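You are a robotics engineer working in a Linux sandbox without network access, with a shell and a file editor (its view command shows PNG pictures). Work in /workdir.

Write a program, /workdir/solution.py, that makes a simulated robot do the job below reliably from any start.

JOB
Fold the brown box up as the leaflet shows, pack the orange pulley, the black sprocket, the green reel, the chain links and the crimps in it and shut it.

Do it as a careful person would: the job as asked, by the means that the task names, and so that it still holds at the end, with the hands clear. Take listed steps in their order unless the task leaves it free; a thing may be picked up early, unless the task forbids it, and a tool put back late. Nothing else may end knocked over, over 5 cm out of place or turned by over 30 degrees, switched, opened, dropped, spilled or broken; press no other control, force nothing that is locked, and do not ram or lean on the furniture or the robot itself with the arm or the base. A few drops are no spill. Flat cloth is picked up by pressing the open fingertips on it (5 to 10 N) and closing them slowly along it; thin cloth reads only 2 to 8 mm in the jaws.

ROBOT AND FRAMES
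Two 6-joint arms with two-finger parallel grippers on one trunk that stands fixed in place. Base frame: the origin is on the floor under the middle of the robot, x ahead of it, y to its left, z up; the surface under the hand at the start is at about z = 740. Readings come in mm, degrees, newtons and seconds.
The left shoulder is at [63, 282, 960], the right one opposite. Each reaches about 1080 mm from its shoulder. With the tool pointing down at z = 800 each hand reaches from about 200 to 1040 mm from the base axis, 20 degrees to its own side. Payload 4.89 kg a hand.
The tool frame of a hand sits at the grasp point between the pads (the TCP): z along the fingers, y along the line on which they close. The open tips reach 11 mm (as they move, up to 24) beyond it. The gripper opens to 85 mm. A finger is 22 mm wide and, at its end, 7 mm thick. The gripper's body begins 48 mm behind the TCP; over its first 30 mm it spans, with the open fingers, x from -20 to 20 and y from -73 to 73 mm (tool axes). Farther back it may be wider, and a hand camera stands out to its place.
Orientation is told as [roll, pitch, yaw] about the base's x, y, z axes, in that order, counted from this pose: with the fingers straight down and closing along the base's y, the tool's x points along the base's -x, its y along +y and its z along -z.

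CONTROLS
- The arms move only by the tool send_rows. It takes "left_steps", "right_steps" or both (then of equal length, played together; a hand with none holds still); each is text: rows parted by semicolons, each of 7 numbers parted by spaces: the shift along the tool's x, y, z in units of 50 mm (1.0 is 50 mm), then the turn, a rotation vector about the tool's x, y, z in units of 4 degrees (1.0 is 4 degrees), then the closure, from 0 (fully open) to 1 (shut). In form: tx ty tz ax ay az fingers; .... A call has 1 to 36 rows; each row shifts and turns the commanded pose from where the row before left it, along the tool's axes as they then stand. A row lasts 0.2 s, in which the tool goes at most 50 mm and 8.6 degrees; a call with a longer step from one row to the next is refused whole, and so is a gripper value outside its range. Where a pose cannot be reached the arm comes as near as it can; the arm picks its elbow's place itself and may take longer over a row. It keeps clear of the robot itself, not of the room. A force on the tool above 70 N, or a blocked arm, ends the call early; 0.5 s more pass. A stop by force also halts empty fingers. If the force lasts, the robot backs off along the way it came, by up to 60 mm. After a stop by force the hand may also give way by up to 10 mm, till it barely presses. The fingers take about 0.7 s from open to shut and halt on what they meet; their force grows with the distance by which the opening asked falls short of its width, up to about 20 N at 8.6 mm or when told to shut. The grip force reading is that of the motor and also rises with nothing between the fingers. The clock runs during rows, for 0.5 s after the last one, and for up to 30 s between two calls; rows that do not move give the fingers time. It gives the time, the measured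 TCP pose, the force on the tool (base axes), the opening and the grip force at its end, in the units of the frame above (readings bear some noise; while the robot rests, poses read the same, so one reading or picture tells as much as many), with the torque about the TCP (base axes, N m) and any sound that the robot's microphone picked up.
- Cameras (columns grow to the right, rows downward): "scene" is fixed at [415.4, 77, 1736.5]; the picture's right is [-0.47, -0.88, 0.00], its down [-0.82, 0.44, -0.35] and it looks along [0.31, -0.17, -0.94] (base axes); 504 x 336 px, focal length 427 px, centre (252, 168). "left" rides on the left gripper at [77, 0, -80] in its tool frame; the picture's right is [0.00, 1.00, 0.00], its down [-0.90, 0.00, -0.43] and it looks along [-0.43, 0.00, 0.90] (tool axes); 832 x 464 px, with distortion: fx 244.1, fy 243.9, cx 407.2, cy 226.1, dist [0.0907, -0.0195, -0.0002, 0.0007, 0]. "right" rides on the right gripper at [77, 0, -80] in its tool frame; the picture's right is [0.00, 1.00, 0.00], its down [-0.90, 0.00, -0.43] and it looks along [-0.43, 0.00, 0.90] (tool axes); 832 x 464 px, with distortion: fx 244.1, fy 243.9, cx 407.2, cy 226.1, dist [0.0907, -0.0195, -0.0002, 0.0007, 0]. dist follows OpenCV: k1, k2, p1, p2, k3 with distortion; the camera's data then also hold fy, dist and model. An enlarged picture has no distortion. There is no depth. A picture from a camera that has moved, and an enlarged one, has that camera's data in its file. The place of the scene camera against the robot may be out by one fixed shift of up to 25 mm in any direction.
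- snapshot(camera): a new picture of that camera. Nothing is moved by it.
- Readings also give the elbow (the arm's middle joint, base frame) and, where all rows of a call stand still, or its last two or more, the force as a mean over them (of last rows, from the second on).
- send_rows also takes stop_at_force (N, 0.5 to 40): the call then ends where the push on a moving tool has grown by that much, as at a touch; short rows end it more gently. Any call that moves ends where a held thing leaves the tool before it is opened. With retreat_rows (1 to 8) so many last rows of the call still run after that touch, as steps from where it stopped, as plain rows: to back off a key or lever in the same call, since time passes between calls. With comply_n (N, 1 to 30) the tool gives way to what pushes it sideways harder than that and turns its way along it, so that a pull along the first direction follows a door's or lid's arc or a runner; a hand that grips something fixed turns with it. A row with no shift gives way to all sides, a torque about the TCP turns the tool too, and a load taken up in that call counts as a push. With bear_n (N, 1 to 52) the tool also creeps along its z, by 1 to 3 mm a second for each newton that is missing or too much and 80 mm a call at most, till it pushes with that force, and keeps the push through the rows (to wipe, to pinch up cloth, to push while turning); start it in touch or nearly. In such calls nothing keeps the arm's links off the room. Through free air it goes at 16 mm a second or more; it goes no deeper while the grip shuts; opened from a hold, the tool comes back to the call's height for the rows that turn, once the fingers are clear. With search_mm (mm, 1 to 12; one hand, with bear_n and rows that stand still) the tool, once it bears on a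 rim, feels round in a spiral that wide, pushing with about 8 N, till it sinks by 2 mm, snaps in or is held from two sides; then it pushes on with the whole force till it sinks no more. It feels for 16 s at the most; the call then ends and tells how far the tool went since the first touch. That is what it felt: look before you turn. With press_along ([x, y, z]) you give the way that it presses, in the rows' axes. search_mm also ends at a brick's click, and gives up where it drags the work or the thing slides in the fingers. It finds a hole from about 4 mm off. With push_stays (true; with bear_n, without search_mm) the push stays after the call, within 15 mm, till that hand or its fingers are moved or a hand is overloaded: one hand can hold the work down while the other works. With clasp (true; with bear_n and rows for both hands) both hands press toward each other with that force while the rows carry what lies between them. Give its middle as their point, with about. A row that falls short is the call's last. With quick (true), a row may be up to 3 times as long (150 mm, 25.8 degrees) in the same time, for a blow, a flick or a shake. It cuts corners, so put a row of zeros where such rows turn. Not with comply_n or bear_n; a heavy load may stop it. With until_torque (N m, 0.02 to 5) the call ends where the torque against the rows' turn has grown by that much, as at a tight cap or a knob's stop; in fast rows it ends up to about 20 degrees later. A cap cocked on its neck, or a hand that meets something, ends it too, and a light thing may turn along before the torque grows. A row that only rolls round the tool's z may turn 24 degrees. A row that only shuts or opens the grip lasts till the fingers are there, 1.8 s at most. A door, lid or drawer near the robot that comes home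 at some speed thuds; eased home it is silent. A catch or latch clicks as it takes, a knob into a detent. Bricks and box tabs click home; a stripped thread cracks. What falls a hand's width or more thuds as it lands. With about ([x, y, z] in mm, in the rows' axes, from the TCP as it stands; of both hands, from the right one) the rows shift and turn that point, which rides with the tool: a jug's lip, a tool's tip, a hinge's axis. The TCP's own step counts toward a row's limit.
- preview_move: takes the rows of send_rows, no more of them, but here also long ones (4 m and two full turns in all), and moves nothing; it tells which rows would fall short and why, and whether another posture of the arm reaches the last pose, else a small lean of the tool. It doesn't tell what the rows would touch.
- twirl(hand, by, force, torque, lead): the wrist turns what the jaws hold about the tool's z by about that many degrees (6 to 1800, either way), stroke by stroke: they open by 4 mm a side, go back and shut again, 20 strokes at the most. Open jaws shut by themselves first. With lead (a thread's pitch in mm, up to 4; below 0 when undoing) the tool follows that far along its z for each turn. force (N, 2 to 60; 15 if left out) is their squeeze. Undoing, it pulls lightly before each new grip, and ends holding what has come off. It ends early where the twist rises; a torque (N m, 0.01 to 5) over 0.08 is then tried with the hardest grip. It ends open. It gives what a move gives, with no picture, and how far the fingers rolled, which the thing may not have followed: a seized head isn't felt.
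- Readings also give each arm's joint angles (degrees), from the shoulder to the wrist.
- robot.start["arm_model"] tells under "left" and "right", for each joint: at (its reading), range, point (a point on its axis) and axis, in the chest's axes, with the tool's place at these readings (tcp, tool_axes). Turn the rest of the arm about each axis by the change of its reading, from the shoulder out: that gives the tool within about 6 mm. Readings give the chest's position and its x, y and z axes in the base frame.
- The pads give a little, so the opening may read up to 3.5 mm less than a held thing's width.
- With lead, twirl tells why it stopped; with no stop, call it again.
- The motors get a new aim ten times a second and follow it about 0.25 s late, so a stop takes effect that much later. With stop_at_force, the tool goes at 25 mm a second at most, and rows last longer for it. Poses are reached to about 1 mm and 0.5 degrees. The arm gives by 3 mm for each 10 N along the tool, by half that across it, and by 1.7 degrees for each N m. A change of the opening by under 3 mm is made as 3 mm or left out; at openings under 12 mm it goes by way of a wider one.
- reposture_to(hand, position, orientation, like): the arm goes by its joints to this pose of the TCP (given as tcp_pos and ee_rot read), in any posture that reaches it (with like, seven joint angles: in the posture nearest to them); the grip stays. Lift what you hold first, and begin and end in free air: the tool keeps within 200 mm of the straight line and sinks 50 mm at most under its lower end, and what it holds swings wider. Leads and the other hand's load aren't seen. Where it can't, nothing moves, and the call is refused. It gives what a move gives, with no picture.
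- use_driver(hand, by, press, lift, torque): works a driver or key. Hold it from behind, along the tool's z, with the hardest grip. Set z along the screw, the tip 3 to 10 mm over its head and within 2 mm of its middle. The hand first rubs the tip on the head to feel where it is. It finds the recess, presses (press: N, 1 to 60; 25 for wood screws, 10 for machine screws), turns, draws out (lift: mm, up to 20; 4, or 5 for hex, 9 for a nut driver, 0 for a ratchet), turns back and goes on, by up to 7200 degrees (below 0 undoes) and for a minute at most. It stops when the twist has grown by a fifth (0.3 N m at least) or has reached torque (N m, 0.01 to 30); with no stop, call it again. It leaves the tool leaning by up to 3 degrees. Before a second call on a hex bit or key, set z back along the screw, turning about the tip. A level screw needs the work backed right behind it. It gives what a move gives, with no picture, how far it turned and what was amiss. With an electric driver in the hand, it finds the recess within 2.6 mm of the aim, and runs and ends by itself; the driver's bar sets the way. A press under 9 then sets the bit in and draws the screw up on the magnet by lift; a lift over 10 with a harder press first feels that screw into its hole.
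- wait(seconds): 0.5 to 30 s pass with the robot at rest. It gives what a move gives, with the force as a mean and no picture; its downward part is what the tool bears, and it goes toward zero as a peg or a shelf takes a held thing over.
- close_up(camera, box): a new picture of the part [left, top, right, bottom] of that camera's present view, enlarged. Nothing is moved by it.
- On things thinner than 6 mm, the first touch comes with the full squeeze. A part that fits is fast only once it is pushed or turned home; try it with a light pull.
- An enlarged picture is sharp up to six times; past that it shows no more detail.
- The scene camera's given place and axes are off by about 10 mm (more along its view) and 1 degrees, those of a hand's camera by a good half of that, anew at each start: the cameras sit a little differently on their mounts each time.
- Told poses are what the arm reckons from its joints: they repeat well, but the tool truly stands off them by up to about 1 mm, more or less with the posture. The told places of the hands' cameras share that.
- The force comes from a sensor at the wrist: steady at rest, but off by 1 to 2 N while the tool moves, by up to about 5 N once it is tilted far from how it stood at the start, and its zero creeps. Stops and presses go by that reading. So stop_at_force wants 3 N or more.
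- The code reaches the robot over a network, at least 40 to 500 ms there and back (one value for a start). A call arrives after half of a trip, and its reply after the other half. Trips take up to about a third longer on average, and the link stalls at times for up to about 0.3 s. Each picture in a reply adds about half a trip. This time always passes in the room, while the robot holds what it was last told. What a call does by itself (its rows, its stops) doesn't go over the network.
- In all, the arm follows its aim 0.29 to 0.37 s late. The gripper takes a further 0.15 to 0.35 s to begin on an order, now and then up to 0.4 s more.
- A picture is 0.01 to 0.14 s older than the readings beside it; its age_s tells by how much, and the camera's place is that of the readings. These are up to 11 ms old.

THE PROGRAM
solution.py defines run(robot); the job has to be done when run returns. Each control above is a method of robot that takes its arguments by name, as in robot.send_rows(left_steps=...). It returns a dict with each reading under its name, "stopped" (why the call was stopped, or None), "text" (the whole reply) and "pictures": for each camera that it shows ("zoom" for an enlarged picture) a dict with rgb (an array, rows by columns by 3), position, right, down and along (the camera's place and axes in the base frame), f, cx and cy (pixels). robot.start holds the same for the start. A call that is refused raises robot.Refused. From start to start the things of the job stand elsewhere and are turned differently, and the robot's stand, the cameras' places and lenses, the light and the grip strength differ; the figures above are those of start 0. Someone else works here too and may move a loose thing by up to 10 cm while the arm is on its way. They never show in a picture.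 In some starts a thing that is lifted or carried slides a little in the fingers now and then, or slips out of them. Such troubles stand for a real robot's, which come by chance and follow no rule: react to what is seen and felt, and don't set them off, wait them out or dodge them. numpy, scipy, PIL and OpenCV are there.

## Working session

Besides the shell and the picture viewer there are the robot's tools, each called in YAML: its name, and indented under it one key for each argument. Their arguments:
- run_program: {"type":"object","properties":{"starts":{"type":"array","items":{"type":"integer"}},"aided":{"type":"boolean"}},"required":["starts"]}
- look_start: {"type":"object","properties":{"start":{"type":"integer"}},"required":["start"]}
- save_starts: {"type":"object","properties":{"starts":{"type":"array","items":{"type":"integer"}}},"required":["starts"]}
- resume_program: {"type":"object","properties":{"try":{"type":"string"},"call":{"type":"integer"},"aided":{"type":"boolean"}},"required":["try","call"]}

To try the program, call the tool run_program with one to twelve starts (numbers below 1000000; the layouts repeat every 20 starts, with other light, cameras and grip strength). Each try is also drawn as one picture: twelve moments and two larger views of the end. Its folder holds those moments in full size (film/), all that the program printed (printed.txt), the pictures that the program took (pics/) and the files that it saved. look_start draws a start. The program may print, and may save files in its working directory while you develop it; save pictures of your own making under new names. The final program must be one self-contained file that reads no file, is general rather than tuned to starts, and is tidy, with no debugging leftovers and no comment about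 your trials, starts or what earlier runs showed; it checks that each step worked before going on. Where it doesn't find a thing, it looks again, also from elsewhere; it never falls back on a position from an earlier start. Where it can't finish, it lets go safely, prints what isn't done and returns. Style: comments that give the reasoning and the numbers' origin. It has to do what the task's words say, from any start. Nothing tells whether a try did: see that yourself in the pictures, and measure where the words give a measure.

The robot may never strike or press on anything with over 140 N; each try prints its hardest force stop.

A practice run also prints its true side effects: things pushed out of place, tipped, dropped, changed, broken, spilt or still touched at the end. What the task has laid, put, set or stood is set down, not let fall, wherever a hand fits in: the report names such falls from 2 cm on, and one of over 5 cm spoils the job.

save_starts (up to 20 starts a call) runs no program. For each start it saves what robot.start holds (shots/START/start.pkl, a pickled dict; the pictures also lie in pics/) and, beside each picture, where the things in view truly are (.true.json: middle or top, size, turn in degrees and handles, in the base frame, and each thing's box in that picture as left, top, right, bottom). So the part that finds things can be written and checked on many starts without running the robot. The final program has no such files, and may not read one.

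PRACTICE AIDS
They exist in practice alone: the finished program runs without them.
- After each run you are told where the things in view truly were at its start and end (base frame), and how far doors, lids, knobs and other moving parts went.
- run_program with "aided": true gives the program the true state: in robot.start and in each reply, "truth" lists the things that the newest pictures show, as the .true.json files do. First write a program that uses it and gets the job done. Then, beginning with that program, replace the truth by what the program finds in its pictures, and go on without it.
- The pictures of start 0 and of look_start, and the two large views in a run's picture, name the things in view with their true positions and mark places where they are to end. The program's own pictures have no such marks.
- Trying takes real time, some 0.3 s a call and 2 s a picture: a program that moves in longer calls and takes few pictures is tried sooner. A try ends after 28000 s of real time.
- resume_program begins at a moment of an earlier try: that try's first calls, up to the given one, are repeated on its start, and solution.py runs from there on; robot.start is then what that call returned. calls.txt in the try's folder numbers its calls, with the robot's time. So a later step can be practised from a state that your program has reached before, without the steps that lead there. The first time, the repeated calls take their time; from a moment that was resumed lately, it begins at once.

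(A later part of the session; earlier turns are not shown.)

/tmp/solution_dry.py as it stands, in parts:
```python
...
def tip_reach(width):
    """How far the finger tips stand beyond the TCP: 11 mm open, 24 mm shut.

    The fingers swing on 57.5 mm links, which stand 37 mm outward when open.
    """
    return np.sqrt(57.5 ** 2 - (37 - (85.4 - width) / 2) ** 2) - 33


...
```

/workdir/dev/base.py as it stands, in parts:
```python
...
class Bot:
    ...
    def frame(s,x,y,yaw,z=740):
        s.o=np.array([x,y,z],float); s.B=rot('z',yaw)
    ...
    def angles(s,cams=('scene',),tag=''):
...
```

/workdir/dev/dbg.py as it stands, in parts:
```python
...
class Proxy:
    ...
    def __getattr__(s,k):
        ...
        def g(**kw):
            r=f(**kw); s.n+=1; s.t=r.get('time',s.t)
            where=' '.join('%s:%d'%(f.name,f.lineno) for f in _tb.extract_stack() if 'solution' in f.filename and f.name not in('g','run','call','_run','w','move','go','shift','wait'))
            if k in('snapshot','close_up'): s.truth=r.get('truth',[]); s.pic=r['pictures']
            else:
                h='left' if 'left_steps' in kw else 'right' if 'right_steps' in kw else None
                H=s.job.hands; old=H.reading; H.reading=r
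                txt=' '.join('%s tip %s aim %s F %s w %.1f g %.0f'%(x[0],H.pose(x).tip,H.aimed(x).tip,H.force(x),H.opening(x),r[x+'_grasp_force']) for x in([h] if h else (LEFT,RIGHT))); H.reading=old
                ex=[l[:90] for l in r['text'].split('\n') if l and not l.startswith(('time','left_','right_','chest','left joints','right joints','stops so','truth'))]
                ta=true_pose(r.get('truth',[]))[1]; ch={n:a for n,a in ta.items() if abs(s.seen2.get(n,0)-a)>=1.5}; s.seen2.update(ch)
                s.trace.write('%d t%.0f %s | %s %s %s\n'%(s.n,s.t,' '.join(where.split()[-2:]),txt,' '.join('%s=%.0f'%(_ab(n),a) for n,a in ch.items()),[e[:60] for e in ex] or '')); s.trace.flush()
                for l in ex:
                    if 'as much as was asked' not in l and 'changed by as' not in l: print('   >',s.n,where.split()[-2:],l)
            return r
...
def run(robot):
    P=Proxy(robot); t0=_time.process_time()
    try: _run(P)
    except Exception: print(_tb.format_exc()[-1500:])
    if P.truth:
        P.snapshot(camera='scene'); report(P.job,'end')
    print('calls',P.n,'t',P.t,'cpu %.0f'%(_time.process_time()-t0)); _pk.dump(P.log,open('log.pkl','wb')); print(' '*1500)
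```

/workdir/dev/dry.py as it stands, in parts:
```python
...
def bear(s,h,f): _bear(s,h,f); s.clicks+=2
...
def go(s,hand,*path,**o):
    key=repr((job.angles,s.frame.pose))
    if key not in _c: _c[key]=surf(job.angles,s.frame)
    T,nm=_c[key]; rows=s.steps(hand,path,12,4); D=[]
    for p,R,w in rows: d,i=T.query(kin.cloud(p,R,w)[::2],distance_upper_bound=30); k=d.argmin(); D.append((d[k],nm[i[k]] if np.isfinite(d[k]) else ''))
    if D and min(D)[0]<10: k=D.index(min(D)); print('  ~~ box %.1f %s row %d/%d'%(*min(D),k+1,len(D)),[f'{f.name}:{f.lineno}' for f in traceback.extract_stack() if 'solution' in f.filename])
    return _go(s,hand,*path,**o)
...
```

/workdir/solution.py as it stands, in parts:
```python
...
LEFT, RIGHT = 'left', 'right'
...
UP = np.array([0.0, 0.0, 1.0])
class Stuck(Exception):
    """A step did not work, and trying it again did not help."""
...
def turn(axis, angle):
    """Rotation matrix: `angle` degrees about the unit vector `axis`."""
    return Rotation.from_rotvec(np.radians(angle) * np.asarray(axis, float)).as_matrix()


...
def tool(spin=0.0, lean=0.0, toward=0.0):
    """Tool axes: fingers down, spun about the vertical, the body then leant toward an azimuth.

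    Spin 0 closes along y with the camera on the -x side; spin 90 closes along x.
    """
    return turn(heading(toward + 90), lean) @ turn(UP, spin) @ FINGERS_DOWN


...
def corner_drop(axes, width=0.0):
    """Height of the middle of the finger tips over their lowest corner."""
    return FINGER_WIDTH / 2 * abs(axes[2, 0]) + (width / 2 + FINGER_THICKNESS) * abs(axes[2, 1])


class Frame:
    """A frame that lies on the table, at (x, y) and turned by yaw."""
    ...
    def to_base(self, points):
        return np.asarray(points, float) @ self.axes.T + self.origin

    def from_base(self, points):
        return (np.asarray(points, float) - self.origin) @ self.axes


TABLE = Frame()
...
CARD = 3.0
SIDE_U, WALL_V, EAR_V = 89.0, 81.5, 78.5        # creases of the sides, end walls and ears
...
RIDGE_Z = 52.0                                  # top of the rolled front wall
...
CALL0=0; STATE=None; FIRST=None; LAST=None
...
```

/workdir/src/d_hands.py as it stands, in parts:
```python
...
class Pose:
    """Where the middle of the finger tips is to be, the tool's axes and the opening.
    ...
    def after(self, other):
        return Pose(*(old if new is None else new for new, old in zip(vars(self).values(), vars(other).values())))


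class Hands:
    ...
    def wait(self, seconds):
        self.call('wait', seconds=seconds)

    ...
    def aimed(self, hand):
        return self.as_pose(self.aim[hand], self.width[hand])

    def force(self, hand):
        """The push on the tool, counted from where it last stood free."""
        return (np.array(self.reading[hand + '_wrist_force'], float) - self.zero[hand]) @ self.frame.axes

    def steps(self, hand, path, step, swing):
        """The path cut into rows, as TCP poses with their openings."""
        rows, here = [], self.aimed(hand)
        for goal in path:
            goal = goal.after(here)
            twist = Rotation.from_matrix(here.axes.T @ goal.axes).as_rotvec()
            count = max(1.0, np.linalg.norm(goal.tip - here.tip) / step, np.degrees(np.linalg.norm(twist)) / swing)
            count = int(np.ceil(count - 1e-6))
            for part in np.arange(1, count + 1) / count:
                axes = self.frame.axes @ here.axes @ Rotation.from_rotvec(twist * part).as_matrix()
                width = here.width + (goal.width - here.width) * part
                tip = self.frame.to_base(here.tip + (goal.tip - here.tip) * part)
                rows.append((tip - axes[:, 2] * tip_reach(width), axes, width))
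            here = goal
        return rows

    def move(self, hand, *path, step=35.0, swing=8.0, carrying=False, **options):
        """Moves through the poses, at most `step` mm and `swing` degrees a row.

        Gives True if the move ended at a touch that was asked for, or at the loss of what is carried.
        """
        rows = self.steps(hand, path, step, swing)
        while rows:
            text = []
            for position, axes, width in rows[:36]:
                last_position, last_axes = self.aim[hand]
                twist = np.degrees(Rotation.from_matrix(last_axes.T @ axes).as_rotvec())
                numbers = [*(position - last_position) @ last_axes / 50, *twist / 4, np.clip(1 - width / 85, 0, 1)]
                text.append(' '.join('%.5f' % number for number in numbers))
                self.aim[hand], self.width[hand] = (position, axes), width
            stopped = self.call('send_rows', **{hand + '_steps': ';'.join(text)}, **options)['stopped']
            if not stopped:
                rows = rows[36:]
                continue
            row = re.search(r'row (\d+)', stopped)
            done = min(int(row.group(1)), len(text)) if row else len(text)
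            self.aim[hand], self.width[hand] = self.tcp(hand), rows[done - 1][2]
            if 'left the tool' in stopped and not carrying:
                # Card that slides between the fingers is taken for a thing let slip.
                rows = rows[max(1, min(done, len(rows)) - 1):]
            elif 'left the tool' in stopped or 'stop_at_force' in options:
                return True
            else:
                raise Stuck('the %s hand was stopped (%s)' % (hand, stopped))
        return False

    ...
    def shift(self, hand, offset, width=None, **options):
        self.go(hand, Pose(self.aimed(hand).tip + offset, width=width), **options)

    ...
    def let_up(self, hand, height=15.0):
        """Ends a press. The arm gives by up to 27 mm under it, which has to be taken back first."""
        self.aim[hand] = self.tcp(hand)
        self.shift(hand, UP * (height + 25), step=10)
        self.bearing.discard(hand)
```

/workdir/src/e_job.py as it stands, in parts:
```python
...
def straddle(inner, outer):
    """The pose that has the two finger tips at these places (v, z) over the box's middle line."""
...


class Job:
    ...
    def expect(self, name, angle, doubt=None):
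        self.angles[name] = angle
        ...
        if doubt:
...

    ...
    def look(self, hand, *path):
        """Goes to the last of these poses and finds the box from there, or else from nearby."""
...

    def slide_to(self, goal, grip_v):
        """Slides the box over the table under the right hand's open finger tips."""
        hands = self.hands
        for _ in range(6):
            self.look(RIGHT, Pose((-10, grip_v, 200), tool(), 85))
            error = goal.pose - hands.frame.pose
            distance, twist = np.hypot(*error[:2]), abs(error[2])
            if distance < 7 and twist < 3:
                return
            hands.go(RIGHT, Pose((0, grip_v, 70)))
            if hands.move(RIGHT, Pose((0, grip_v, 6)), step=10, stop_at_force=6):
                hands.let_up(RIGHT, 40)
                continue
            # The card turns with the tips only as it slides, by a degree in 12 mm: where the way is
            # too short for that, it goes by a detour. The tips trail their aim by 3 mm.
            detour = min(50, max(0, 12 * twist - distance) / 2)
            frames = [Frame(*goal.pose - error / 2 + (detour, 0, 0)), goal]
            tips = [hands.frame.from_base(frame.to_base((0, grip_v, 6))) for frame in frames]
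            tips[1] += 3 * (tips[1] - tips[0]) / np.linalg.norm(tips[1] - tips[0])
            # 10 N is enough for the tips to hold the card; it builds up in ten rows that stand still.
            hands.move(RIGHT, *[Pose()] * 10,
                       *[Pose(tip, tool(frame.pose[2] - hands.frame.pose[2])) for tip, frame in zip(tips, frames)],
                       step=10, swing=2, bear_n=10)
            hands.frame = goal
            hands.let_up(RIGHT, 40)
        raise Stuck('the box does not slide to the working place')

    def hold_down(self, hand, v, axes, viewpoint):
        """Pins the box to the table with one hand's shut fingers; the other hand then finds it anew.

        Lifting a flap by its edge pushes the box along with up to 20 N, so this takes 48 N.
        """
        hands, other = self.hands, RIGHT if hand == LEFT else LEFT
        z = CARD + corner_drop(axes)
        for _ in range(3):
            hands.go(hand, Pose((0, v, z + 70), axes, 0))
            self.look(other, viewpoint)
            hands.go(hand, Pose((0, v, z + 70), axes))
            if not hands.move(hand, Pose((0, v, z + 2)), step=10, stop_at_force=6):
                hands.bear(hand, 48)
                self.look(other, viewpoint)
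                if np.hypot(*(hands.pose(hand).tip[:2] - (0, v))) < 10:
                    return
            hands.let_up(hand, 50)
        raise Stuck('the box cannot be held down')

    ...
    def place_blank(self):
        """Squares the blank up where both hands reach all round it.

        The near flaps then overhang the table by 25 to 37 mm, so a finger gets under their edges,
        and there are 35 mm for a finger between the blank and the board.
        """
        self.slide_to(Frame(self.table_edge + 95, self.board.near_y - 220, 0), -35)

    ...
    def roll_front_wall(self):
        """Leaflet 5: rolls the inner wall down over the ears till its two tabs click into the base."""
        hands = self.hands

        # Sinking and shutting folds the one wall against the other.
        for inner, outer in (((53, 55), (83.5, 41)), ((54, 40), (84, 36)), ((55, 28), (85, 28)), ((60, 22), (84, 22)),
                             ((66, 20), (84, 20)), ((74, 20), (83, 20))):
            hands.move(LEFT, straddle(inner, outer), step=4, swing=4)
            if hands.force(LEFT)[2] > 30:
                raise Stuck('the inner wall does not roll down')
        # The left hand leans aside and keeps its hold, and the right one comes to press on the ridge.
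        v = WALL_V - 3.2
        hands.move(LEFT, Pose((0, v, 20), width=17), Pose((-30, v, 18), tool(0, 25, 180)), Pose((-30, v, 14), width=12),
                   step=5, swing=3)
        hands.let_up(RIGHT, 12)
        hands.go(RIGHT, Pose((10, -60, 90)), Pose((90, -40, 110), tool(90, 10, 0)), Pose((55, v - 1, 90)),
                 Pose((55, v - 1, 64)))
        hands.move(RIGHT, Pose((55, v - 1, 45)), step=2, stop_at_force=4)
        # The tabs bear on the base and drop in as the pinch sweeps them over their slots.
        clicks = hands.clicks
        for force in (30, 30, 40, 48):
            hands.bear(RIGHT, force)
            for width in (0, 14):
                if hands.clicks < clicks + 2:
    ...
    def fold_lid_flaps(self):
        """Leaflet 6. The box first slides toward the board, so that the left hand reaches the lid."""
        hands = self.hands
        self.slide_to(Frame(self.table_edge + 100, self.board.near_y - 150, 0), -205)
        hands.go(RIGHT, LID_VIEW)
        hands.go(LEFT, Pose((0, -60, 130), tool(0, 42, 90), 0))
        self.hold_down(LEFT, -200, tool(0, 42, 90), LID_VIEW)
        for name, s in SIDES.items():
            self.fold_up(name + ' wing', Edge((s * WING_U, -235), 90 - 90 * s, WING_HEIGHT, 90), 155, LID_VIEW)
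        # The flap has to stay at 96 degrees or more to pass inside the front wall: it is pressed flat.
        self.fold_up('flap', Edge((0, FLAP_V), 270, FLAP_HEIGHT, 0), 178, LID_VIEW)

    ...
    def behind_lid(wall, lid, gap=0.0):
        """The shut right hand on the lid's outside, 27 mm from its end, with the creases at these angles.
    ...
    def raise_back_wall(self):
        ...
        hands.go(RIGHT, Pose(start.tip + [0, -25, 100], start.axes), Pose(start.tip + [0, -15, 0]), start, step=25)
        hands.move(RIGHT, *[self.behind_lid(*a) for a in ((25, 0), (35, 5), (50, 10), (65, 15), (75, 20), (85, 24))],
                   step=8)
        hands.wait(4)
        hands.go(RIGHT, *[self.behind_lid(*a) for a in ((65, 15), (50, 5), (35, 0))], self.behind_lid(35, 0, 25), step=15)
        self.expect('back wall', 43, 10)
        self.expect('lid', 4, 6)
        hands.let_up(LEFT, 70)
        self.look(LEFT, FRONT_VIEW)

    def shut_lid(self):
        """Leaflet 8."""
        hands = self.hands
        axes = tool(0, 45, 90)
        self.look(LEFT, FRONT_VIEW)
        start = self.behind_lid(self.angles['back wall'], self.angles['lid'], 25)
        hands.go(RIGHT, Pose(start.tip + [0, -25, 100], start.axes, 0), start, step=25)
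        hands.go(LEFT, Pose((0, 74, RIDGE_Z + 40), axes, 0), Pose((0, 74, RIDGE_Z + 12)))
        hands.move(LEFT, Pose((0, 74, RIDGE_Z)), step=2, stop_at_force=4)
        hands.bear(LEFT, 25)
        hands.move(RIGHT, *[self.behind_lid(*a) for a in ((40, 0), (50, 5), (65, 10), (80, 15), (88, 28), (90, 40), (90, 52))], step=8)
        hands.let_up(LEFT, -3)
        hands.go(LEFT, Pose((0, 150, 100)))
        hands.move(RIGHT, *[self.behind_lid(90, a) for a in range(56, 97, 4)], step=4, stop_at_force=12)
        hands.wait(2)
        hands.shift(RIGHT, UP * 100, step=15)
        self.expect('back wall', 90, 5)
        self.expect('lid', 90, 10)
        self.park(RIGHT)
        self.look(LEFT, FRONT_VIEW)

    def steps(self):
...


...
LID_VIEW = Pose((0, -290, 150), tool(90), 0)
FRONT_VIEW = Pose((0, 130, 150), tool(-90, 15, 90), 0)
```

```bash
cd /workdir && for r in 031 032 033; do echo "## $r"; grep -v '^ *$' runs/${r}_start2/printed.txt | tail -22 | cut -c1-250; done; tail -32 runs/033_start2/solution.py; tail -12 runs/033_start2/calls.txt | cut -c1-200
```

```text
## 031
    back wall=87 front wall=90 lid=84 R back ear=90 R lid wing=87 R side=89 wall top=81 box=(738, -59, 742, 0, 0)
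    back wall=86 L lid wing=87 L side=89 lid flap=2
    lid=83 lid flap=3
p t=688 l tip [-0.3 99.4 85.2] cmd [-0.3 99.4 85.2] F [ 0.  -2.4  1.3] w 0.0 r tip [ 0.2 -9.8 55.8] cmd [  0. -10.  56.] F [ 0.9 -1.6  1.1] w 0.0
    back wall=87 L lid wing=88 lid=90 lid flap=4 R back ear=89 R front ear=90 R lid wing=88 box=(738, -59, 741, 0, 0)
p t=690 l tip [-0.3 99.4 85.2] cmd [-0.3 99.4 85.2] F [-0.1 -2.4  1.3] w 0.0 r tip [ 0.3 -9.7 54.4] cmd [  0. -10.  54.] F [ 0.8 -1.   2.3] w 0.0
    lid=91
p t=692 l tip [-0.4 99.4 85.3] cmd [-0.3 99.4 85.2] F [-0.2 -2.3  1.4] w 0.0 r tip [ 0.3 -9.7 54. ] cmd [  0. -10.  52.] F [ 0.  -1.4  4.5] w 0.0
    lid flap=2
p t=695 l tip [-0.5 99.4 85.3] cmd [-0.3 99.4 85.2] F [ 0.1 -2.4  1.4] w 0.0 r tip [ 0.3 -9.7 53.2] cmd [  0. -10.  50.] F [-0.9 -1.4  7.8] w 0.0
    inner wall=98 lid=92 lid flap=-8
    lid=84 lid flap=-1 R lid wing=87 box=(738, -59, 742, 0, 0)
    back wall=86 L lid wing=87 lid flap=1
## 032
press left [-1.  -1.5  5.4] [ 0.4 82.8 12.7]
    back wall=42 box=(737, -75, 741, 0, 0)
60 t=530 l tip [ 0.3 88.5  1.7] cmd [ 0.4 88.6 12.7] F [-1.5 -1.5  9.1] w 0.0 r tip [ -0.8  27.1 115.8] cmd [  0.   26.6 114.4] F [ 1.3 -3.4  0.5] w 0.0
    back wall=91 L lid wing=87 lid=58 R lid wing=87 box=(736, -76, 749, 0, 5)
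(90, 68) [ 0.9 -3.4 -0.7] [-1.6 -1.5  9. ]
    lid=66 box=(736, -76, 745, 0, 3)
(90, 74) [ 0.1 -3.   0.2] [-1.4 -1.4  9.1]
    lid=72 R back ear=94 box=(736, -75, 741, 1, 0)
(90, 80) [ 0.9 -3.  -0.1] [-1.5 -1.6  9.2]
    lid=78 box=(736, -75, 742, 1, 0)
(90, 86) [ 0.7 -2.2  0.9] [-1.6 -1.5  9. ]
    lid=84 box=(736, -75, 741, 1, 0)
(90, 90) [ 1.3 -2.6  1.7] [-1.6 -1.6  9.1]
    lid=87 R lid wing=88
(90, 92) [ 1.5 -1.3  1.7] [-1.5 -1.4  9.3]
    lid=90
(90, 94) [ 1.3 -1.7  1.7] [-1.4 -1.4  8.9]
    L side=90 lid=91 R side=90
(90, 88) [ 1.5 -2.  -2. ] [-1.4 -1.5  9.3]
    box=(736, -75, 742, 1, 0)
(90, 80) [ 1.1 -2.1 -0.4] [-1.5 -1.5  9.1]
(90, 70) [ 0.9 -2.  -0.6] [-1.4 -1.7  8.7]
## 033
    back wall=91 front wall=90 inner wall=98 L lid wing=88 L side=90 lid=91 lid flap=103 R back ear=94 R front ear=90 R lid wing=88 R side=90 wall top=81 box=(736, -75, 742, 1, 0)
[{'name': 'brown box', 'centre': [736.0, -75.0, 742.0], 'size': [178.0, 163.0, 3.0], 'yaw': -179.0, 'tilt': 0, 'foot_top_z': [740.0, 743.0]}, {'name': 'brown box lid', 'centre': [736.0, -80.0, 787.0], 'moves': 'turns', 'axis': [-1.0, -0.01, 0.0], 'pi
    def pose(cu,cv,zz=z,w=0):
        # cu: inner finger's pad face, cv: its edge nearest the box's middle
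        return ([su*(cu+w/2),sv*(cv+11),zz],R,w)
    b.move(**{h:[pose(128,78.5+r,75),pose(128,78.5+r)]},step=25)
    path=[]
    for e in range(-15,76,15): path.append(pose(90.5-r*sind(e)+7.5,78.5+r*cosd(e)+1.5*sind(e)))
    b.move(**{h:path},step=7)
    print('ear F',b.F(h))
    cu=98-r*sind(75); cv=80+r*cosd(75)
    path=[pose(89-r,cv,w=8),pose(89-r,cv,w=116-89+r)]
    for e in range(90,151,15): cu=89-r*sind(e)+1.5*cosd(e); path.append(pose(cu,78.5+r*cosd(e)+1.5*sind(e),w=116-cu-max(0,e-105)/3))
    b.move(**{h:path},step=7)
    print('ear F',b.F(h))
    b.move(**{h:[pose(88-close/2,78.5-r-8,w=close)]*4},step=4)
    print('ear F',b.F(h),b.last[h+'_width'],b.last[h+'_grasp_force'])
    b.move(**{h:[pose(70,78.5-r-8,w=42),pose(70,78.5-r-8,75,w=42)]},step=12)
def chain(t1,t2,t3=0,r=0):
    p=np.array([0,-81.5,1.5])
    for a,l in ((t1,48.8),(t1+t2,152.7),(t1+t2+t3,r)): p=p+l*np.array([0,-cosd(a),sind(a)])
    return p
RP=tool(270,30,0)
def push(t1,t2,gap=0):
    a=max(60,t1+t2); e=np.array([0,-cosd(a),sind(a)]); n=np.array([0,-sind(a),-cosd(a)])
    c=chain(t1,t2)-27*e+n*(1.5+gap)
    off=max(7.5*abs(RP[:,1]@n),13*abs(RP[:,1]@n)+6*(RP[:,2]@n))
    return (c+n*off,RP,0)
def run(robot):
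    b=Bot(robot); locate(b,('scene','right','left')); h='right'
    b.move(left=[([0,120,60],),([0,200,200],tool(0,0,0))],right=([0,-20,200],tool(0,0,0)))
    for k in range(3): b.wait(30); b.angles(('scene','right','left'))
    print([t for t in robot.snapshot(camera='right')['truth'] if t['name'] in('brown box lid','brown box')])
    print(' '*1500)
336 591.5 s snapshot
337 591.9 s snapshot
338 592.4 s snapshot
339 623.3 s wait
340 623.6 s snapshot
341 624.1 s snapshot
342 624.5 s snapshot
343 655.4 s wait
344 655.7 s snapshot
345 656.2 s snapshot
346 656.6 s snapshot
347 657.0 s snapshot
```

```bash
cd /workdir && tail -18 runs/032_start2/solution.py | cut -c1-220;  grep -v '^ *$' runs/032_start2/printed.txt | head -24 | cut -c1-250; python3 - <<'E'
import pickle,glob
L=pickle.load(open('runs/040_start2/log.pkl','rb'))
for e in L[-3:]:
    print(e['n'])
    for t in e['truth']:
        if t['name'].startswith('brown box') and t['name'] in('brown box','brown box lid','brown box lid flap','brown box wall top','brown box inner wall','brown box front wall','brown box back wall'): print('  ',{k:v for k,v in t.items() if k not in('box','moves','axis')})
E
```

```text
    b.wait(3)
    b.move(right=[pose(a,0) for a in range(57,29,-3)],step=20); b.show('lower'); b.angles(('scene',h))
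    b.move(right=[pose(30,30)]*2+[pose(30,30,70)],step=20); b.angles(('scene',h))
    p=push(25,0,20)
    b.move(right=[([-40,-290,190],tool(0,0,45),0),(p[0]+[0,-25,90],RP,0),(p[0]+[0,-15,0],),p],step=25)
    b.move(right=[push(*t) for t in ((25,0),(35,5),(50,10),(65,15),(75,20),(85,24))],step=8); b.angles(('scene',h))
    b.wait(4)
    b.move(right=[push(*t) for t in ((65,15),(50,5),(35,0))],step=15); b.angles(('scene',h))
    unpress(b,'left',60); locate(b,('scene','right','left'))
    RL=tool(90,35,0)
    b.move(left=[([0,60,110],),([0,90,90],RL)])
    press(b,'left',(0,83),RL,20,top=48); locate(b,('scene','right','left'))
    b.move(right=[push(*t) for t in ((50,5),(65,10),(80,15),(88,28),(90,40),(90,50),(90,60))],step=8); b.show('60'); locate(b,('scene','left'))
    for t in ((90,68),(90,74),(90,80),(90,86),(90,90),(90,92),(90,94)):
        b.move(right=push(*t),step=4); print(t,b.F(h),b.F('left')); b.angles(('scene','left'))
    for t in ((90,88),(90,80),(90,70)):
        b.move(right=push(*t),step=4); print(t,b.F(h),b.F('left')); b.angles(('scene','left'))
    print(' '*1500)
    front wall=90 inner wall=98 L back ear=95 L lid wing=84 L side=89 lid flap=103 R back ear=94 R lid wing=82 R side=89 wall top=81 box=(736, -70, 741, 0, 0)
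pinch t=460 l tip [1.5 5.  6.9] cmd [1.1 5.2 6.9] F [-11.6   2.1  47.9] w 0.0 r tip [ -84.1 -214.2   15.3] cmd [ -85. -215.   15.] F [ 4.4  0.2 -1.4] w 2.7
lift t=465 l tip [1.6 4.9 7. ] cmd [1.1 5.2 6.9] F [-11.6   1.3  48. ] w 0.0 r tip [ -84.8 -137.4  122. ] cmd [ -85.  -136.6  123.9] F [ 3.1  0.3 -6.3] w 2.7
    back wall=58 lid=2 R lid wing=89
lower t=472 l tip [1.7 4.8 7. ] cmd [1.1 5.2 6.9] F [-11.    1.8  47.9] w 0.0 r tip [ -84.7 -189.    80.9] cmd [ -85.  -190.4   79.9] F [ 3.6  2.1 -3.3] w 2.7
    back wall=32 lid=-2 R front ear=90 box=(737, -70, 741, 0, 0)
    back wall=23 R back ear=93 R lid wing=82
    back wall=91 lid=16
    back wall=43 lid=4 box=(738, -70, 741, 0, 0)
unpress [-1.4 -0.5 61.6]
    box=(737, -70, 741, 0, 0)
press left [-1.  -1.5  5.4] [ 0.4 82.8 12.7]
    back wall=42 box=(737, -75, 741, 0, 0)
60 t=530 l tip [ 0.3 88.5  1.7] cmd [ 0.4 88.6 12.7] F [-1.5 -1.5  9.1] w 0.0 r tip [ -0.8  27.1 115.8] cmd [  0.   26.6 114.4] F [ 1.3 -3.4  0.5] w 0.0
    back wall=91 L lid wing=87 lid=58 R lid wing=87 box=(736, -76, 749, 0, 5)
(90, 68) [ 0.9 -3.4 -0.7] [-1.6 -1.5  9. ]
    lid=66 box=(736, -76, 745, 0, 3)
(90, 74) [ 0.1 -3.   0.2] [-1.4 -1.4  9.1]
    lid=72 R back ear=94 box=(736, -75, 741, 1, 0)
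(90, 80) [ 0.9 -3.  -0.1] [-1.5 -1.6  9.2]
    lid=78 box=(736, -75, 742, 1, 0)
(90, 86) [ 0.7 -2.2  0.9] [-1.6 -1.5  9. ]
    lid=84 box=(736, -75, 741, 1, 0)
(90, 90) [ 1.3 -2.6  1.7] [-1.6 -1.6  9.1]
217
   {'name': 'brown box', 'centre': [731.0, -101.0, 741.0], 'size': [178.0, 163.0, 3.0], 'yaw': -179.0, 'tilt': 0, 'foot_top_z': [740.0, 743.0]}
   {'name': 'brown box lid flap', 'centre': [734.0, -308.0, 895.0], 'handles': [[734.0, -297.0, 901.0]], 'pivot': [735.0, -324.0, 884.0], 'now': 100.8, 'shut_open': [90.0, 0.0]}
   {'name': 'brown box lid', 'centre': [734.0, -271.0, 829.0], 'pivot': [733.0, -218.0, 774.0], 'now': 3.5, 'shut_open': [90.0, 0.0]}
   {'name': 'brown box wall top', 'centre': [729.0, -22.0, 790.0], 'pivot': [729.0, -19.0, 789.0], 'now': 85.5, 'shut_open': [90.0, 0.0]}
   {'name': 'brown box front wall', 'centre': [729.0, -19.0, 766.0], 'pivot': [729.0, -19.0, 742.0], 'now': 89.4, 'shut_open': [90.0, 0.0]}
   {'name': 'brown box inner wall', 'centre': [729.0, -26.0, 766.0], 'handles': [[729.0, -26.0, 751.0]], 'pivot': [729.0, -25.0, 790.0], 'now': 93.6, 'shut_open': [90.0, 0.0]}
219
   {'name': 'brown box', 'centre': [731.0, -101.0, 741.0], 'size': [178.0, 163.0, 3.0], 'yaw': -179.0, 'tilt': 0, 'foot_top_z': [740.0, 743.0]}
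   {'name': 'brown box lid flap', 'centre': [734.0, -308.0, 895.0], 'handles': [[734.0, -297.0, 901.0]], 'pivot': [735.0, -324.0, 884.0], 'now': 100.8, 'shut_open': [90.0, 0.0]}
   {'name': 'brown box lid', 'centre': [734.0, -271.0, 829.0], 'pivot': [733.0, -218.0, 774.0], 'now': 3.5, 'shut_open': [90.0, 0.0]}
   {'name': 'brown box wall top', 'centre': [729.0, -22.0, 790.0], 'pivot': [729.0, -19.0, 789.0], 'now': 85.5, 'shut_open': [90.0, 0.0]}
   {'name': 'brown box front wall', 'centre': [729.0, -19.0, 766.0], 'pivot': [729.0, -19.0, 742.0], 'now': 89.4, 'shut_open': [90.0, 0.0]}
   {'name': 'brown box inner wall', 'centre': [729.0, -26.0, 766.0], 'handles': [[729.0, -26.0, 751.0]], 'pivot': [729.0, -25.0, 790.0], 'now': 93.6, 'shut_open': [90.0, 0.0]}
233
   {'name': 'brown box', 'centre': [730.0, -28.0, 741.0], 'size': [178.0, 163.0, 3.0], 'yaw': 180.0, 'tilt': 0, 'foot_top_z': [740.0, 743.0]}
   {'name': 'brown box lid flap', 'centre': [729.0, -80.0, 918.0], 'handles': [[729.0, -69.0, 912.0]], 'pivot': [729.0, -97.0, 927.0], 'now': 100.5, 'shut_open': [90.0, 0.0]}
   {'name': 'brown box wall top', 'centre': [730.0, 51.0, 790.0], 'pivot': [730.0, 55.0, 789.0], 'now': 87.0, 'shut_open': [90.0, 0.0]}
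   {'name': 'brown box inner wall', 'centre': [730.0, 47.0, 766.0], 'handles': [[730.0, 47.0, 751.0]], 'pivot': [730.0, 48.0, 790.0], 'now': 92.1, 'shut_open': [90.0, 0.0]}
   {'name': 'brown box front wall', 'centre': [730.0, 54.0, 766.0], 'pivot': [730.0, 54.0, 741.0], 'now': 89.4, 'shut_open': [90.0, 0.0]}
   {'name': 'brown box lid', 'centre': [729.0, -118.0, 853.0], 'pivot': [729.0, -139.0, 779.0], 'now': 53.8, 'shut_open': [90.0, 0.0]}
```

```bash
cd /workdir && cat > dev/build.py <<'E'
"""build.py [final] | [from=RUN:first[:last],...] [last=step] [extra=file]"""
import sys,glob
a=dict(x.split('=') if '=' in x else (x,1) for x in sys.argv[1:])
s=''.join(open(f).read() for f in sorted(glob.glob('/workdir/src/*.py')))
if 'final' not in a:
    res={0.0:(0,None,None,a.get('last'))}
    for f in a['from'].split(',') if 'from' in a else ():
        r,first,*last=f.split(':'); d=glob.glob('/workdir/runs/%s'%r) or glob.glob('/workdir/runs/%s*'%r); assert len(d)==1,d
        call,state=open('%s/state_%s.txt'%(d[0],first)).read().split('\n',1); print('resume',d[0].split('/')[-1],'call',call)
        t=[float(l.split()[1]) for l in open(d[0]+'/calls.txt') if l.split()[0]==call][0]
        res[t]=(int(call),state,first,last[0] if last else a.get('last'))
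    if 'extra' in a: s+='\n'+open(a['extra']).read()
    s+='\nRESUME=%r\n'%res+open('/workdir/dev/dbg.py').read()
open(a.get('out','/workdir/solution.py'),'w').write(s); compile(s,'s','exec')
E
python3 - <<'E'
import re
p='/workdir/dev/dbg.py'; s=open(p).read()
s=s.replace("def run(robot):\n    P=Proxy","def run(robot):\n    global CALL0,STATE,FIRST,LAST\n    CALL0,STATE,FIRST,LAST=RESUME[min(RESUME,key=lambda t:abs(t-robot.start.get('time',0)))]\n    P=Proxy")
s=s.replace("h='left' if 'left_steps' in kw else","h=None if 'left_steps' in kw and 'right_steps' in kw else 'left' if 'left_steps' in kw else")
open(p,'w').write(s)

p='/workdir/src/d_hands.py'; s=open(p).read()
old=s[s.index("    def move(self, hand, *path"):s.index("            if not stopped:")]
new='''    def as_text(self, hand, rows):
        """The rows as send_rows takes them. The hand's aim moves on to the last."""
        text = []
        for position, axes, width in rows:
            last_position, last_axes = self.aim[hand]
            twist = np.degrees(Rotation.from_matrix(last_axes.T @ axes).as_rotvec())
            numbers = [*(position - last_position) @ last_axes / 50, *twist / 4, np.clip(1 - width / 85, 0, 1)]
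            text.append(' '.join('%.5f' % number for number in numbers))
            self.aim[hand], self.width[hand] = (position, axes), width
        return ';'.join(text)

    def move_both(self, paths):
        """Moves both hands in step, through at most 36 poses that lie a row apart."""
        rows = {hand + '_steps': self.as_text(hand, self.steps(hand, path, np.inf, np.inf))
                for hand, path in paths.items()}
        self.call('send_rows', **rows)

    def move(self, hand, *path, step=35.0, swing=8.0, carrying=False, **options):
        """Moves through the poses, at most `step` mm and `swing` degrees a row.

        Gives True if the move ended at a touch that was asked for, or at the loss of what is carried.
        """
        rows = self.steps(hand, path, step, swing)
        while rows:
            stopped = self.call('send_rows', **{hand + '_steps': self.as_text(hand, rows[:36])}, **options)['stopped']
'''
s=s.replace(old,new).replace("done = min(int(row.group(1)), len(text)) if row else len(text)","done = min(int(row.group(1)) if row else 36, len(rows))")
open(p,'w').write(s)

p='/workdir/src/e_job.py'; s=open(p).read()
old=s[s.index("    def slide_to(self"):s.index("    def hold_down(")]
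new='''    def slide_to(self, goal):
        """Slides the box over the table under the finger tips of both hands.

        One hand alone would not turn it: the card slips round under the tips.
        """
        hands = self.hands
        grips = {LEFT: Pose((0, 20, 0), tool(-45, 30, 135), 0), RIGHT: Pose((0, -215, 0), tool(0, 15, 270), 0)}

        def above(hand, height):
            grip = grips[hand]
            return Pose(grip.tip + UP * (CARD + corner_drop(grip.axes) + height), grip.axes, grip.width)

        for _ in range(4):
            hands.go(LEFT, above(LEFT, 90))
            self.look(RIGHT, LID_VIEW)
            start = hands.frame
            error = goal.pose - start.pose
            if np.hypot(*error[:2]) < 6 and abs(error[2]) < 2:
                return
            for hand in grips:
                hands.go(hand, above(hand, 70))
                if hands.move(hand, above(hand, 3), step=10, stop_at_force=6):
                    break           # the tips have met a wall: the box has been moved
                hands.bear(hand, 12)
            else:
                hands.frame, paths = TABLE, {}
                for hand in grips:
                    held = hands.aimed(hand)
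                    paths[hand] = [Pose(Frame(*start.pose + error * part).to_base(start.from_base(TABLE.to_base(held.tip)))
                                        - TABLE.origin, turn(UP, error[2] * part) @ held.axes)
                                   for part in np.linspace(0, 1, 31)[1:]]
                hands.move_both(paths)
                hands.frame = goal
            for hand in grips:
                hands.let_up(hand, 60)
        raise Stuck('the box does not slide to the working place')

'''
s=s.replace(old,new)
s=s.replace("self.board.near_y - 220, 0), -35)","self.board.near_y - 220, 0))").replace("self.board.near_y - 150, 0), -205)","self.board.near_y - 150, 0))")
old=s[s.index("        # Sinking and shutting folds"):s.index("        hands.let_up(RIGHT, 12)\n        hands.go(RIGHT, Pose((10, -60, 90))")]
new='''        # Sinking and shutting folds the one wall against the other.
        for inner, outer in (((53, 55), (83.5, 41)), ((54, 40), (84, 36)), ((54, 28), (85, 28)), ((55, 18), (85, 18)),
                             ((57, 9), (85, 9)), ((64, 9), (84, 9)), ((68, 9), (83.5, 9)), ((74, 9), (83, 9))):
            hands.move(LEFT, straddle(inner, outer), step=4, swing=4)
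            if hands.force(LEFT)[2] > 30:
                raise Stuck('the inner wall does not roll down')
        hands.move(LEFT, *[Pose(width=0)] * 5)
        # The left hand leans aside and keeps its hold, and the right one comes to press on the ridge.
        v = WALL_V - 3.2
        hands.move(LEFT, Pose((0, v, 12), width=17), Pose((-30, v, 14), tool(0, 25, 180)), Pose((-30, v, 13), width=12),
                   step=5, swing=3)
'''
s=s.replace(old,new)
old=s[s.index('        axes = tool(0, 45, 90)\n        self.look(LEFT, FRONT_VIEW)'):s.index("        self.expect('back wall', 90, 5)")]
new='''        self.look(LEFT, FRONT_VIEW)
        start = self.behind_lid(self.angles['back wall'], self.angles['lid'], 25)
        hands.go(RIGHT, Pose(start.tip + [0, -25, 100], start.axes, 0), start, step=25)
        hands.go(LEFT, Pose((0, 88, RIDGE_Z + 40), tool(-90, 15, 90), 0), Pose((0, 88, RIDGE_Z + 6)))
        hands.move(LEFT, Pose((0, 88, RIDGE_Z - 4)), step=2, stop_at_force=4)
        hands.bear(LEFT, 20)
        hands.move(RIGHT, *[self.behind_lid(*a) for a in ((40, 0), (50, 5), (65, 10), (80, 15), (88, 28), (90, 40), (90, 52))], step=8)
        for top in (70, 80, 86, 90, 92, 94, 96):
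            hands.move(RIGHT, self.behind_lid(90, top), step=4, stop_at_force=12)
        hands.wait(2)
        hands.shift(RIGHT, UP * 10, step=3)
        hands.wait(2)
        hands.shift(RIGHT, UP * 100, step=15)
        hands.let_up(LEFT, 40)
'''
s=s.replace(old,new)
open(p,'w').write(s)
E
python3 dev/build.py from=040_start2:shut_lid,040_start7:roll_front_wall:roll_front_wall,040_start14:place_blank:place_blank; cat dev/dry.py | head -50
```

```text
resume 040_start2 call 217
resume 040_start7 call 118
resume 040_start14 call 21
"dry run: reach, hand-hand, hand-box clearance on free moves"
import sys,glob,traceback; sys.path.insert(0,'/workdir/dev')
import fake,kin
from scipy.spatial import cKDTree
src=''.join(open(f).read() for f in sorted(glob.glob('/workdir/src/*.py'))); open('/tmp/solution_dry.py','w').write(src)
exec(compile(src,'/tmp/solution_dry.py','exec'))
n=int(sys.argv[1]); F=fake.Fake(n); 
class OK:
    def sound(s): return True
Job.view=lambda s,h:None
Job.locate=lambda s,h,*a,**k:OK()
def sb(v,*a): return Frame(*F.box)
search_box=sb
class Fit:
    def __init__(s,v,f,a,d,m=None): s.frame=f; s.mounts=m; s.angles=a
    def sound(s): return True
map_table=lambda v,f:(531+F.dx,Board(Frame(750+F.dx,130+F.dy,0)))
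class Big(np.ndarray):
    def __matmul__(s,o): return 99.
    def __getitem__(s,i): return Big1(99.)
class Big1(float):
    def __mul__(s,o): return 99.
    def __gt__(s,o): return o!=30
Hands.force=lambda s,h:np.zeros(3).view(Big)
_bear=Hands.bear
def bear(s,h,f): _bear(s,h,f); s.clicks+=2
Hands.bear=bear
def surf(ang,frame):
    out=[];nm=[]; pl=folded(ang,frame)
    for n,P in PANELS.items():
        p=P.outline; g=np.mgrid[p[:,0].min():p[:,0].max()+1:4,p[:,1].min():p[:,1].max()+1:4].reshape(2,-1).T
        g=g[[cv2.pointPolygonTest(p.astype(np.float32),tuple(map(float,x)),True)>-0.5 for x in g]]
        R,t=pl[n]; out.append(np.c_[g,np.full(len(g),1.5)]@R.T+t); nm+=[n]*len(g)
    b=job.board
    if b: g=b.frame.to_base(np.mgrid[-125:126:10,-75:76:10,28:29].reshape(3,-1).T); out.append(g); nm+=['board']*len(g)
    return cKDTree(np.vstack(out)),nm
_go=Hands.go; _c={}
def go(s,hand,*path,**o):
    key=repr((job.angles,s.frame.pose))
    if key not in _c: _c[key]=surf(job.angles,s.frame)
    T,nm=_c[key]; rows=s.steps(hand,path,12,4); D=[]
    for p,R,w in rows: d,i=T.query(kin.cloud(p,R,w)[::2],distance_upper_bound=30); k=d.argmin(); D.append((d[k],nm[i[k]] if np.isfinite(d[k]) else ''))
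    if D and min(D)[0]<10: k=D.index(min(D)); print('  ~~ box %.1f %s row %d/%d'%(*min(D),k+1,len(D)),[f'{f.name}:{f.lineno}' for f in traceback.extract_stack() if 'solution' in f.filename])
    return _go(s,hand,*path,**o)
Hands.go=go
job=Job(F)
if len(sys.argv)>2: exec(open(sys.argv[2]).read())
for s in job.steps(): print(s.__name__,F.n,int(F.t)); s()
```

```bash
cd /workdir && python3 - <<'E'
p='/workdir/src/d_hands.py'; s=open(p).read()
old=s[s.index("    def move_both(self"):s.index("    def move(self, hand, *path")]
new='''    def carry_frame(self, goal):
        """Moves the frame to `goal`, and both hands with it."""
        start, held = self.frame.pose, {hand: self.aimed(hand) for hand in self.aim}
        rows = {hand: [] for hand in held}
        for part in np.linspace(0, 1, 37)[1:]:
            self.frame = Frame(*start + (goal.pose - start) * part)
            for hand, pose in held.items():
                rows[hand].append(self.as_row(pose))
        self.call('send_rows', **{hand + '_steps': self.as_text(hand, rows[hand]) for hand in rows})

'''
s=s.replace(old,new)
old=s[s.index("    def steps(self, hand"):s.index("    def as_text(")]
new='''    def as_row(self, pose):
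        axes = self.frame.axes @ pose.axes
        return self.frame.to_base(pose.tip) - axes[:, 2] * tip_reach(pose.width), axes, pose.width

    def steps(self, hand, path, step, swing):
        """The path cut into rows: places and axes of the TCP, with their openings."""
        rows, here = [], self.aimed(hand)
        for goal in path:
            goal = goal.after(here)
            twist = Rotation.from_matrix(here.axes.T @ goal.axes).as_rotvec()
            count = max(1.0, np.linalg.norm(goal.tip - here.tip) / step, np.degrees(np.linalg.norm(twist)) / swing)
            count = int(np.ceil(count - 1e-6))
            for part in np.arange(1, count + 1) / count:
                rows.append(self.as_row(Pose(here.tip + (goal.tip - here.tip) * part,
                                             here.axes @ Rotation.from_rotvec(twist * part).as_matrix(),
                                             here.width + (goal.width - here.width) * part)))
            here = goal
        return rows

'''
s=s.replace(old,new); open(p,'w').write(s)
p='/workdir/src/e_job.py'; s=open(p).read()
old=s[s.index("                hands.frame, paths = TABLE, {}"):s.index("            for hand in grips:\n                hands.let_up(hand, 60)")]
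s=s.replace(old,"                hands.carry_frame(goal)\n")
s=s.replace("    def slide_to(self, goal):","    def slide_to(self, goal, left_grip):").replace("{LEFT: Pose((0, 20, 0), tool(-45, 30, 135), 0), RIGHT","{LEFT: left_grip, RIGHT")
s=s.replace("""            start = hands.frame
            error = goal.pose - start.pose
""","""            error = goal.pose - hands.frame.pose
""")
s=s.replace("self.board.near_y - 220, 0))","self.board.near_y - 220, 0), Pose((-40, 60, 0), tool(-90, 30, 180), 0))").replace("self.board.near_y - 150, 0))","self.board.near_y - 150, 0), Pose((0, 10, 0), tool(-90, 10, 90), 0))")
open(p,'w').write(s)
E
for n in 2 14 7; do echo "#$n"; timeout 500 python3 dev/dry.py $n 2>&1 | cut -c1-170 | head -30; done
```

```text
#2
survey 0 0
place_blank 12 24
fold_sides 25 57
fold_back_ears 49 115
fold_front_ears 61 140
raise_front_wall 82 181
  ~~ box 8.2 board row 9/9 ['raise_front_wall:886', 'lift_edge:772', 'feel_table:761']
  ~~ box 6.0 inner wall row 6/6 ['raise_front_wall:887']
roll_front_wall 95 210
  ~~ box 9.8 far front ear row 1/6 ['roll_front_wall:934', 'let_up:586', 'shift:570']
fold_lid_flaps 114 238
raise_back_wall 159 353
  ~~ box 0.4 flap row 21/24 ['raise_back_wall:1001']
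shut_lid 179 403
  !! call 189 {'x.hh': 14.6} ['shut_lid:1018', 'move:546']
  !! call 190 {'x.hh': 14.0} ['shut_lid:1018', 'move:546']
  !! call 191 {'x.hh': 14.4} ['shut_lid:1018', 'move:546']
  !! call 194 {'x.hh': 14.6} ['shut_lid:1020', 'shift:570', 'go:564', 'move:546']
  !! call 195 {'x.hh': 14.0} ['shut_lid:1022', 'shift:570', 'go:564', 'move:546']
#14
survey 0 0
place_blank 12 24
fold_sides 25 57
fold_back_ears 49 115
fold_front_ears 61 140
raise_front_wall 82 181
  ~~ box 8.2 board row 9/9 ['raise_front_wall:886', 'lift_edge:772', 'feel_table:761']
  ~~ box 6.0 inner wall row 6/6 ['raise_front_wall:887']
roll_front_wall 95 210
  ~~ box 9.8 far front ear row 1/6 ['roll_front_wall:934', 'let_up:586', 'shift:570']
fold_lid_flaps 114 237
raise_back_wall 159 352
  ~~ box 0.4 flap row 21/24 ['raise_back_wall:1001']
shut_lid 179 403
  !! call 189 {'x.hh': 14.6} ['shut_lid:1018', 'move:546']
  !! call 190 {'x.hh': 13.9} ['shut_lid:1018', 'move:546']
  !! call 191 {'x.hh': 14.4} ['shut_lid:1018', 'move:546']
  !! call 194 {'x.hh': 14.6} ['shut_lid:1020', 'shift:570', 'go:564', 'move:546']
  !! call 195 {'x.hh': 14.0} ['shut_lid:1022', 'shift:570', 'go:564', 'move:546']
#7
survey 0 0
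place_blank 12 23
fold_sides 25 56
fold_back_ears 49 114
fold_front_ears 61 139
raise_front_wall 82 180
  ~~ box 8.2 board row 9/9 ['raise_front_wall:886', 'lift_edge:772', 'feel_table:761']
  ~~ box 6.0 inner wall row 6/6 ['raise_front_wall:887']
roll_front_wall 95 209
  ~~ box 9.8 far front ear row 1/6 ['roll_front_wall:934', 'let_up:586', 'shift:570']
fold_lid_flaps 114 237
raise_back_wall 159 352
  ~~ box 0.4 flap row 21/24 ['raise_back_wall:1001']
shut_lid 179 402
  !! call 189 {'x.hh': 14.6} ['shut_lid:1018', 'move:546']
  !! call 190 {'x.hh': 13.9} ['shut_lid:1018', 'move:546']
  !! call 191 {'x.hh': 14.4} ['shut_lid:1018', 'move:546']
  !! call 194 {'x.hh': 14.6} ['shut_lid:1020', 'shift:570', 'go:564', 'move:546']
  !! call 195 {'x.hh': 14.0} ['shut_lid:1022', 'shift:570', 'go:564', 'move:546']
```

```bash
cd /workdir && python3 dev/build.py from=040_start2:shut_lid,040_start7:roll_front_wall:roll_front_wall,040_start14:place_blank:place_blank
```

```text
resume 040_start2 call 217
resume 040_start7 call 118
resume 040_start14 call 21
```

resume_program:
  try: "040_start14"
  call: 21
  aided: true

```text
start 14: the program ran to its end; ended at 200 s after 49 calls; force stops 0; side effects: none; picture: runs/041_start14/film.png
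truly, at the start (base frame, mm): brown box middle [738.0, -91.0, 741.0], turned 159.0 degrees; orange pulley middle [665.0, 270.0, 758.0], turned -90.0 degrees; brown box inside top [738.0, -92.0, 743.0], turned 159.0 degrees; black sprocket middle [705.0, 190.0, 758.0], turned -90.0 degrees; green reel middle [750.0, 270.0, 759.0], turned -90.0 degrees; chain links middle [795.0, 190.0, 759.0], turned -90.0 degrees; crimps middle [840.0, 270.0, 759.0], turned -90.0 degrees; brown box right back ear middle [595.0, -148.0, 741.0], turned to 0.0 degrees (shut 90.0, open 0.0); brown box back wall middle [700.0, -189.0, 741.0], turned to -0.0 degrees (shut 90.0, open 0.0); brown box right lid wing middle [567.0, -249.0, 741.0], turned to 0.0 degrees (shut 90.0, open 0.0); brown box lid middle [664.0, -283.0, 741.0], turned to 0.0 degrees (shut 90.0, open 0.0); brown box right side middle [633.0, -50.0, 741.0], turned to 0.0 degrees (shut 90.0, open 0.0); brown box left back ear middle [806.0, -230.0, 741.0], turned to 0.0 degrees (shut 90.0, open 0.0); brown box lid flap middle [630.0, -373.0, 741.0], turned to 0.0 degrees (shut 90.0, open 0.0); brown box left lid wing middle [759.0, -323.0, 741.0], turned to 0.0 degrees (shut 90.0, open 0.0); brown box right front ear middle [672.0, 50.0, 741.0], turned to -0.0 degrees (shut 90.0, open 0.0)
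truly, at the end (base frame, mm): brown box middle [642.0, -68.0, 742.0], turned 176.0 degrees; orange pulley middle [665.0, 270.0, 758.0], turned -90.0 degrees; brown box inside top [642.0, -70.0, 743.0], turned 176.0 degrees; black sprocket middle [705.0, 190.0, 758.0], turned -90.0 degrees; green reel middle [750.0, 270.0, 759.0], turned -90.0 degrees; chain links middle [795.0, 190.0, 759.0], turned -90.0 degrees; crimps middle [840.0, 270.0, 759.0], turned -90.0 degrees; brown box lid middle [630.0, -274.0, 741.0], turned to 0.0 degrees (shut 90.0, open 0.0); brown box right front ear middle [536.0, 46.0, 742.0], turned to 0.0 degrees (shut 90.0, open 0.0); brown box right side middle [529.0, -61.0, 742.0], turned to 0.0 degrees (shut 90.0, open 0.0); brown box lid flap middle [624.0, -370.0, 742.0], turned to 0.0 degrees (shut 90.0, open 0.0); brown box front wall middle [649.0, 38.0, 742.0], turned to 0.0 degrees (shut 90.0, open 0.0); brown box wall top middle [651.0, 65.0, 742.0], turned to -0.0 degrees (shut 90.0, open 0.0); brown box left lid wing middle [732.0, -283.0, 742.0], turned to 0.0 degrees (shut 90.0, open 0.0); brown box right lid wing middle [527.0, -271.0, 742.0], turned to 0.1 degrees (shut 90.0, open 0.0); brown box back wall middle [636.0, -174.0, 742.0], turned to -0.0 degrees (shut 90.0, open 0.0)
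truly, parts that move: brown box right back ear turns from 90 (shut) to 0 (open) degrees: 0 at the start, 0 to 0 on the way, 0 at the end; brown box back wall turns from 90 (shut) to 0 (open) degrees: -0 at the start, -0 to -0 on the way, -0 at the end; brown box right lid wing turns from 90 (shut) to 0 (open) degrees: 0 at the start, 0 to 0.1 on the way, 0.1 at the end; brown box lid turns from 90 (shut) to 0 (open) degrees: 0 at the start, 0 to 0 on the way, 0 at the end; brown box right side turns from 90 (shut) to 0 (open) degrees: 0 at the start, 0 to 0 on the way, 0 at the end; brown box left back ear turns from 90 (shut) to 0 (open) degrees: 0 at the start, 0 to 0 on the way, 0 at the end; brown box lid flap turns from 90 (shut) to 0 (open) degrees: 0 at the start, 0 to 0 on the way, 0 at the end; brown box left lid wing turns from 90 (shut) to 0 (open) degrees: 0 at the start, 0 to 0 on the way, 0 at the end
== place_blank call 21 t 0
  24 r (129, 0) [738.2 -93.7 -21.1] err [-0.3 -3.  -0. ] 
  36 r (113, 0) [655.6 -71.1  -6.5] err [-0.1 -3.2  0.1] 
  48 r (115, 0) [645.4 -70.7  -4.6] err [-0.5 -2.9  0.1] 
  60 r (112, 0) [645.3 -70.8  -4.4] err [-0.4 -2.9  0.2] 
Stopped: the box does not slide to the working place. Not done: place blank, end.
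  70 end [628. -69.   0.] err [-14.5  -1.3   3.6] 
calls 70 t 199.5 cpu 1
```

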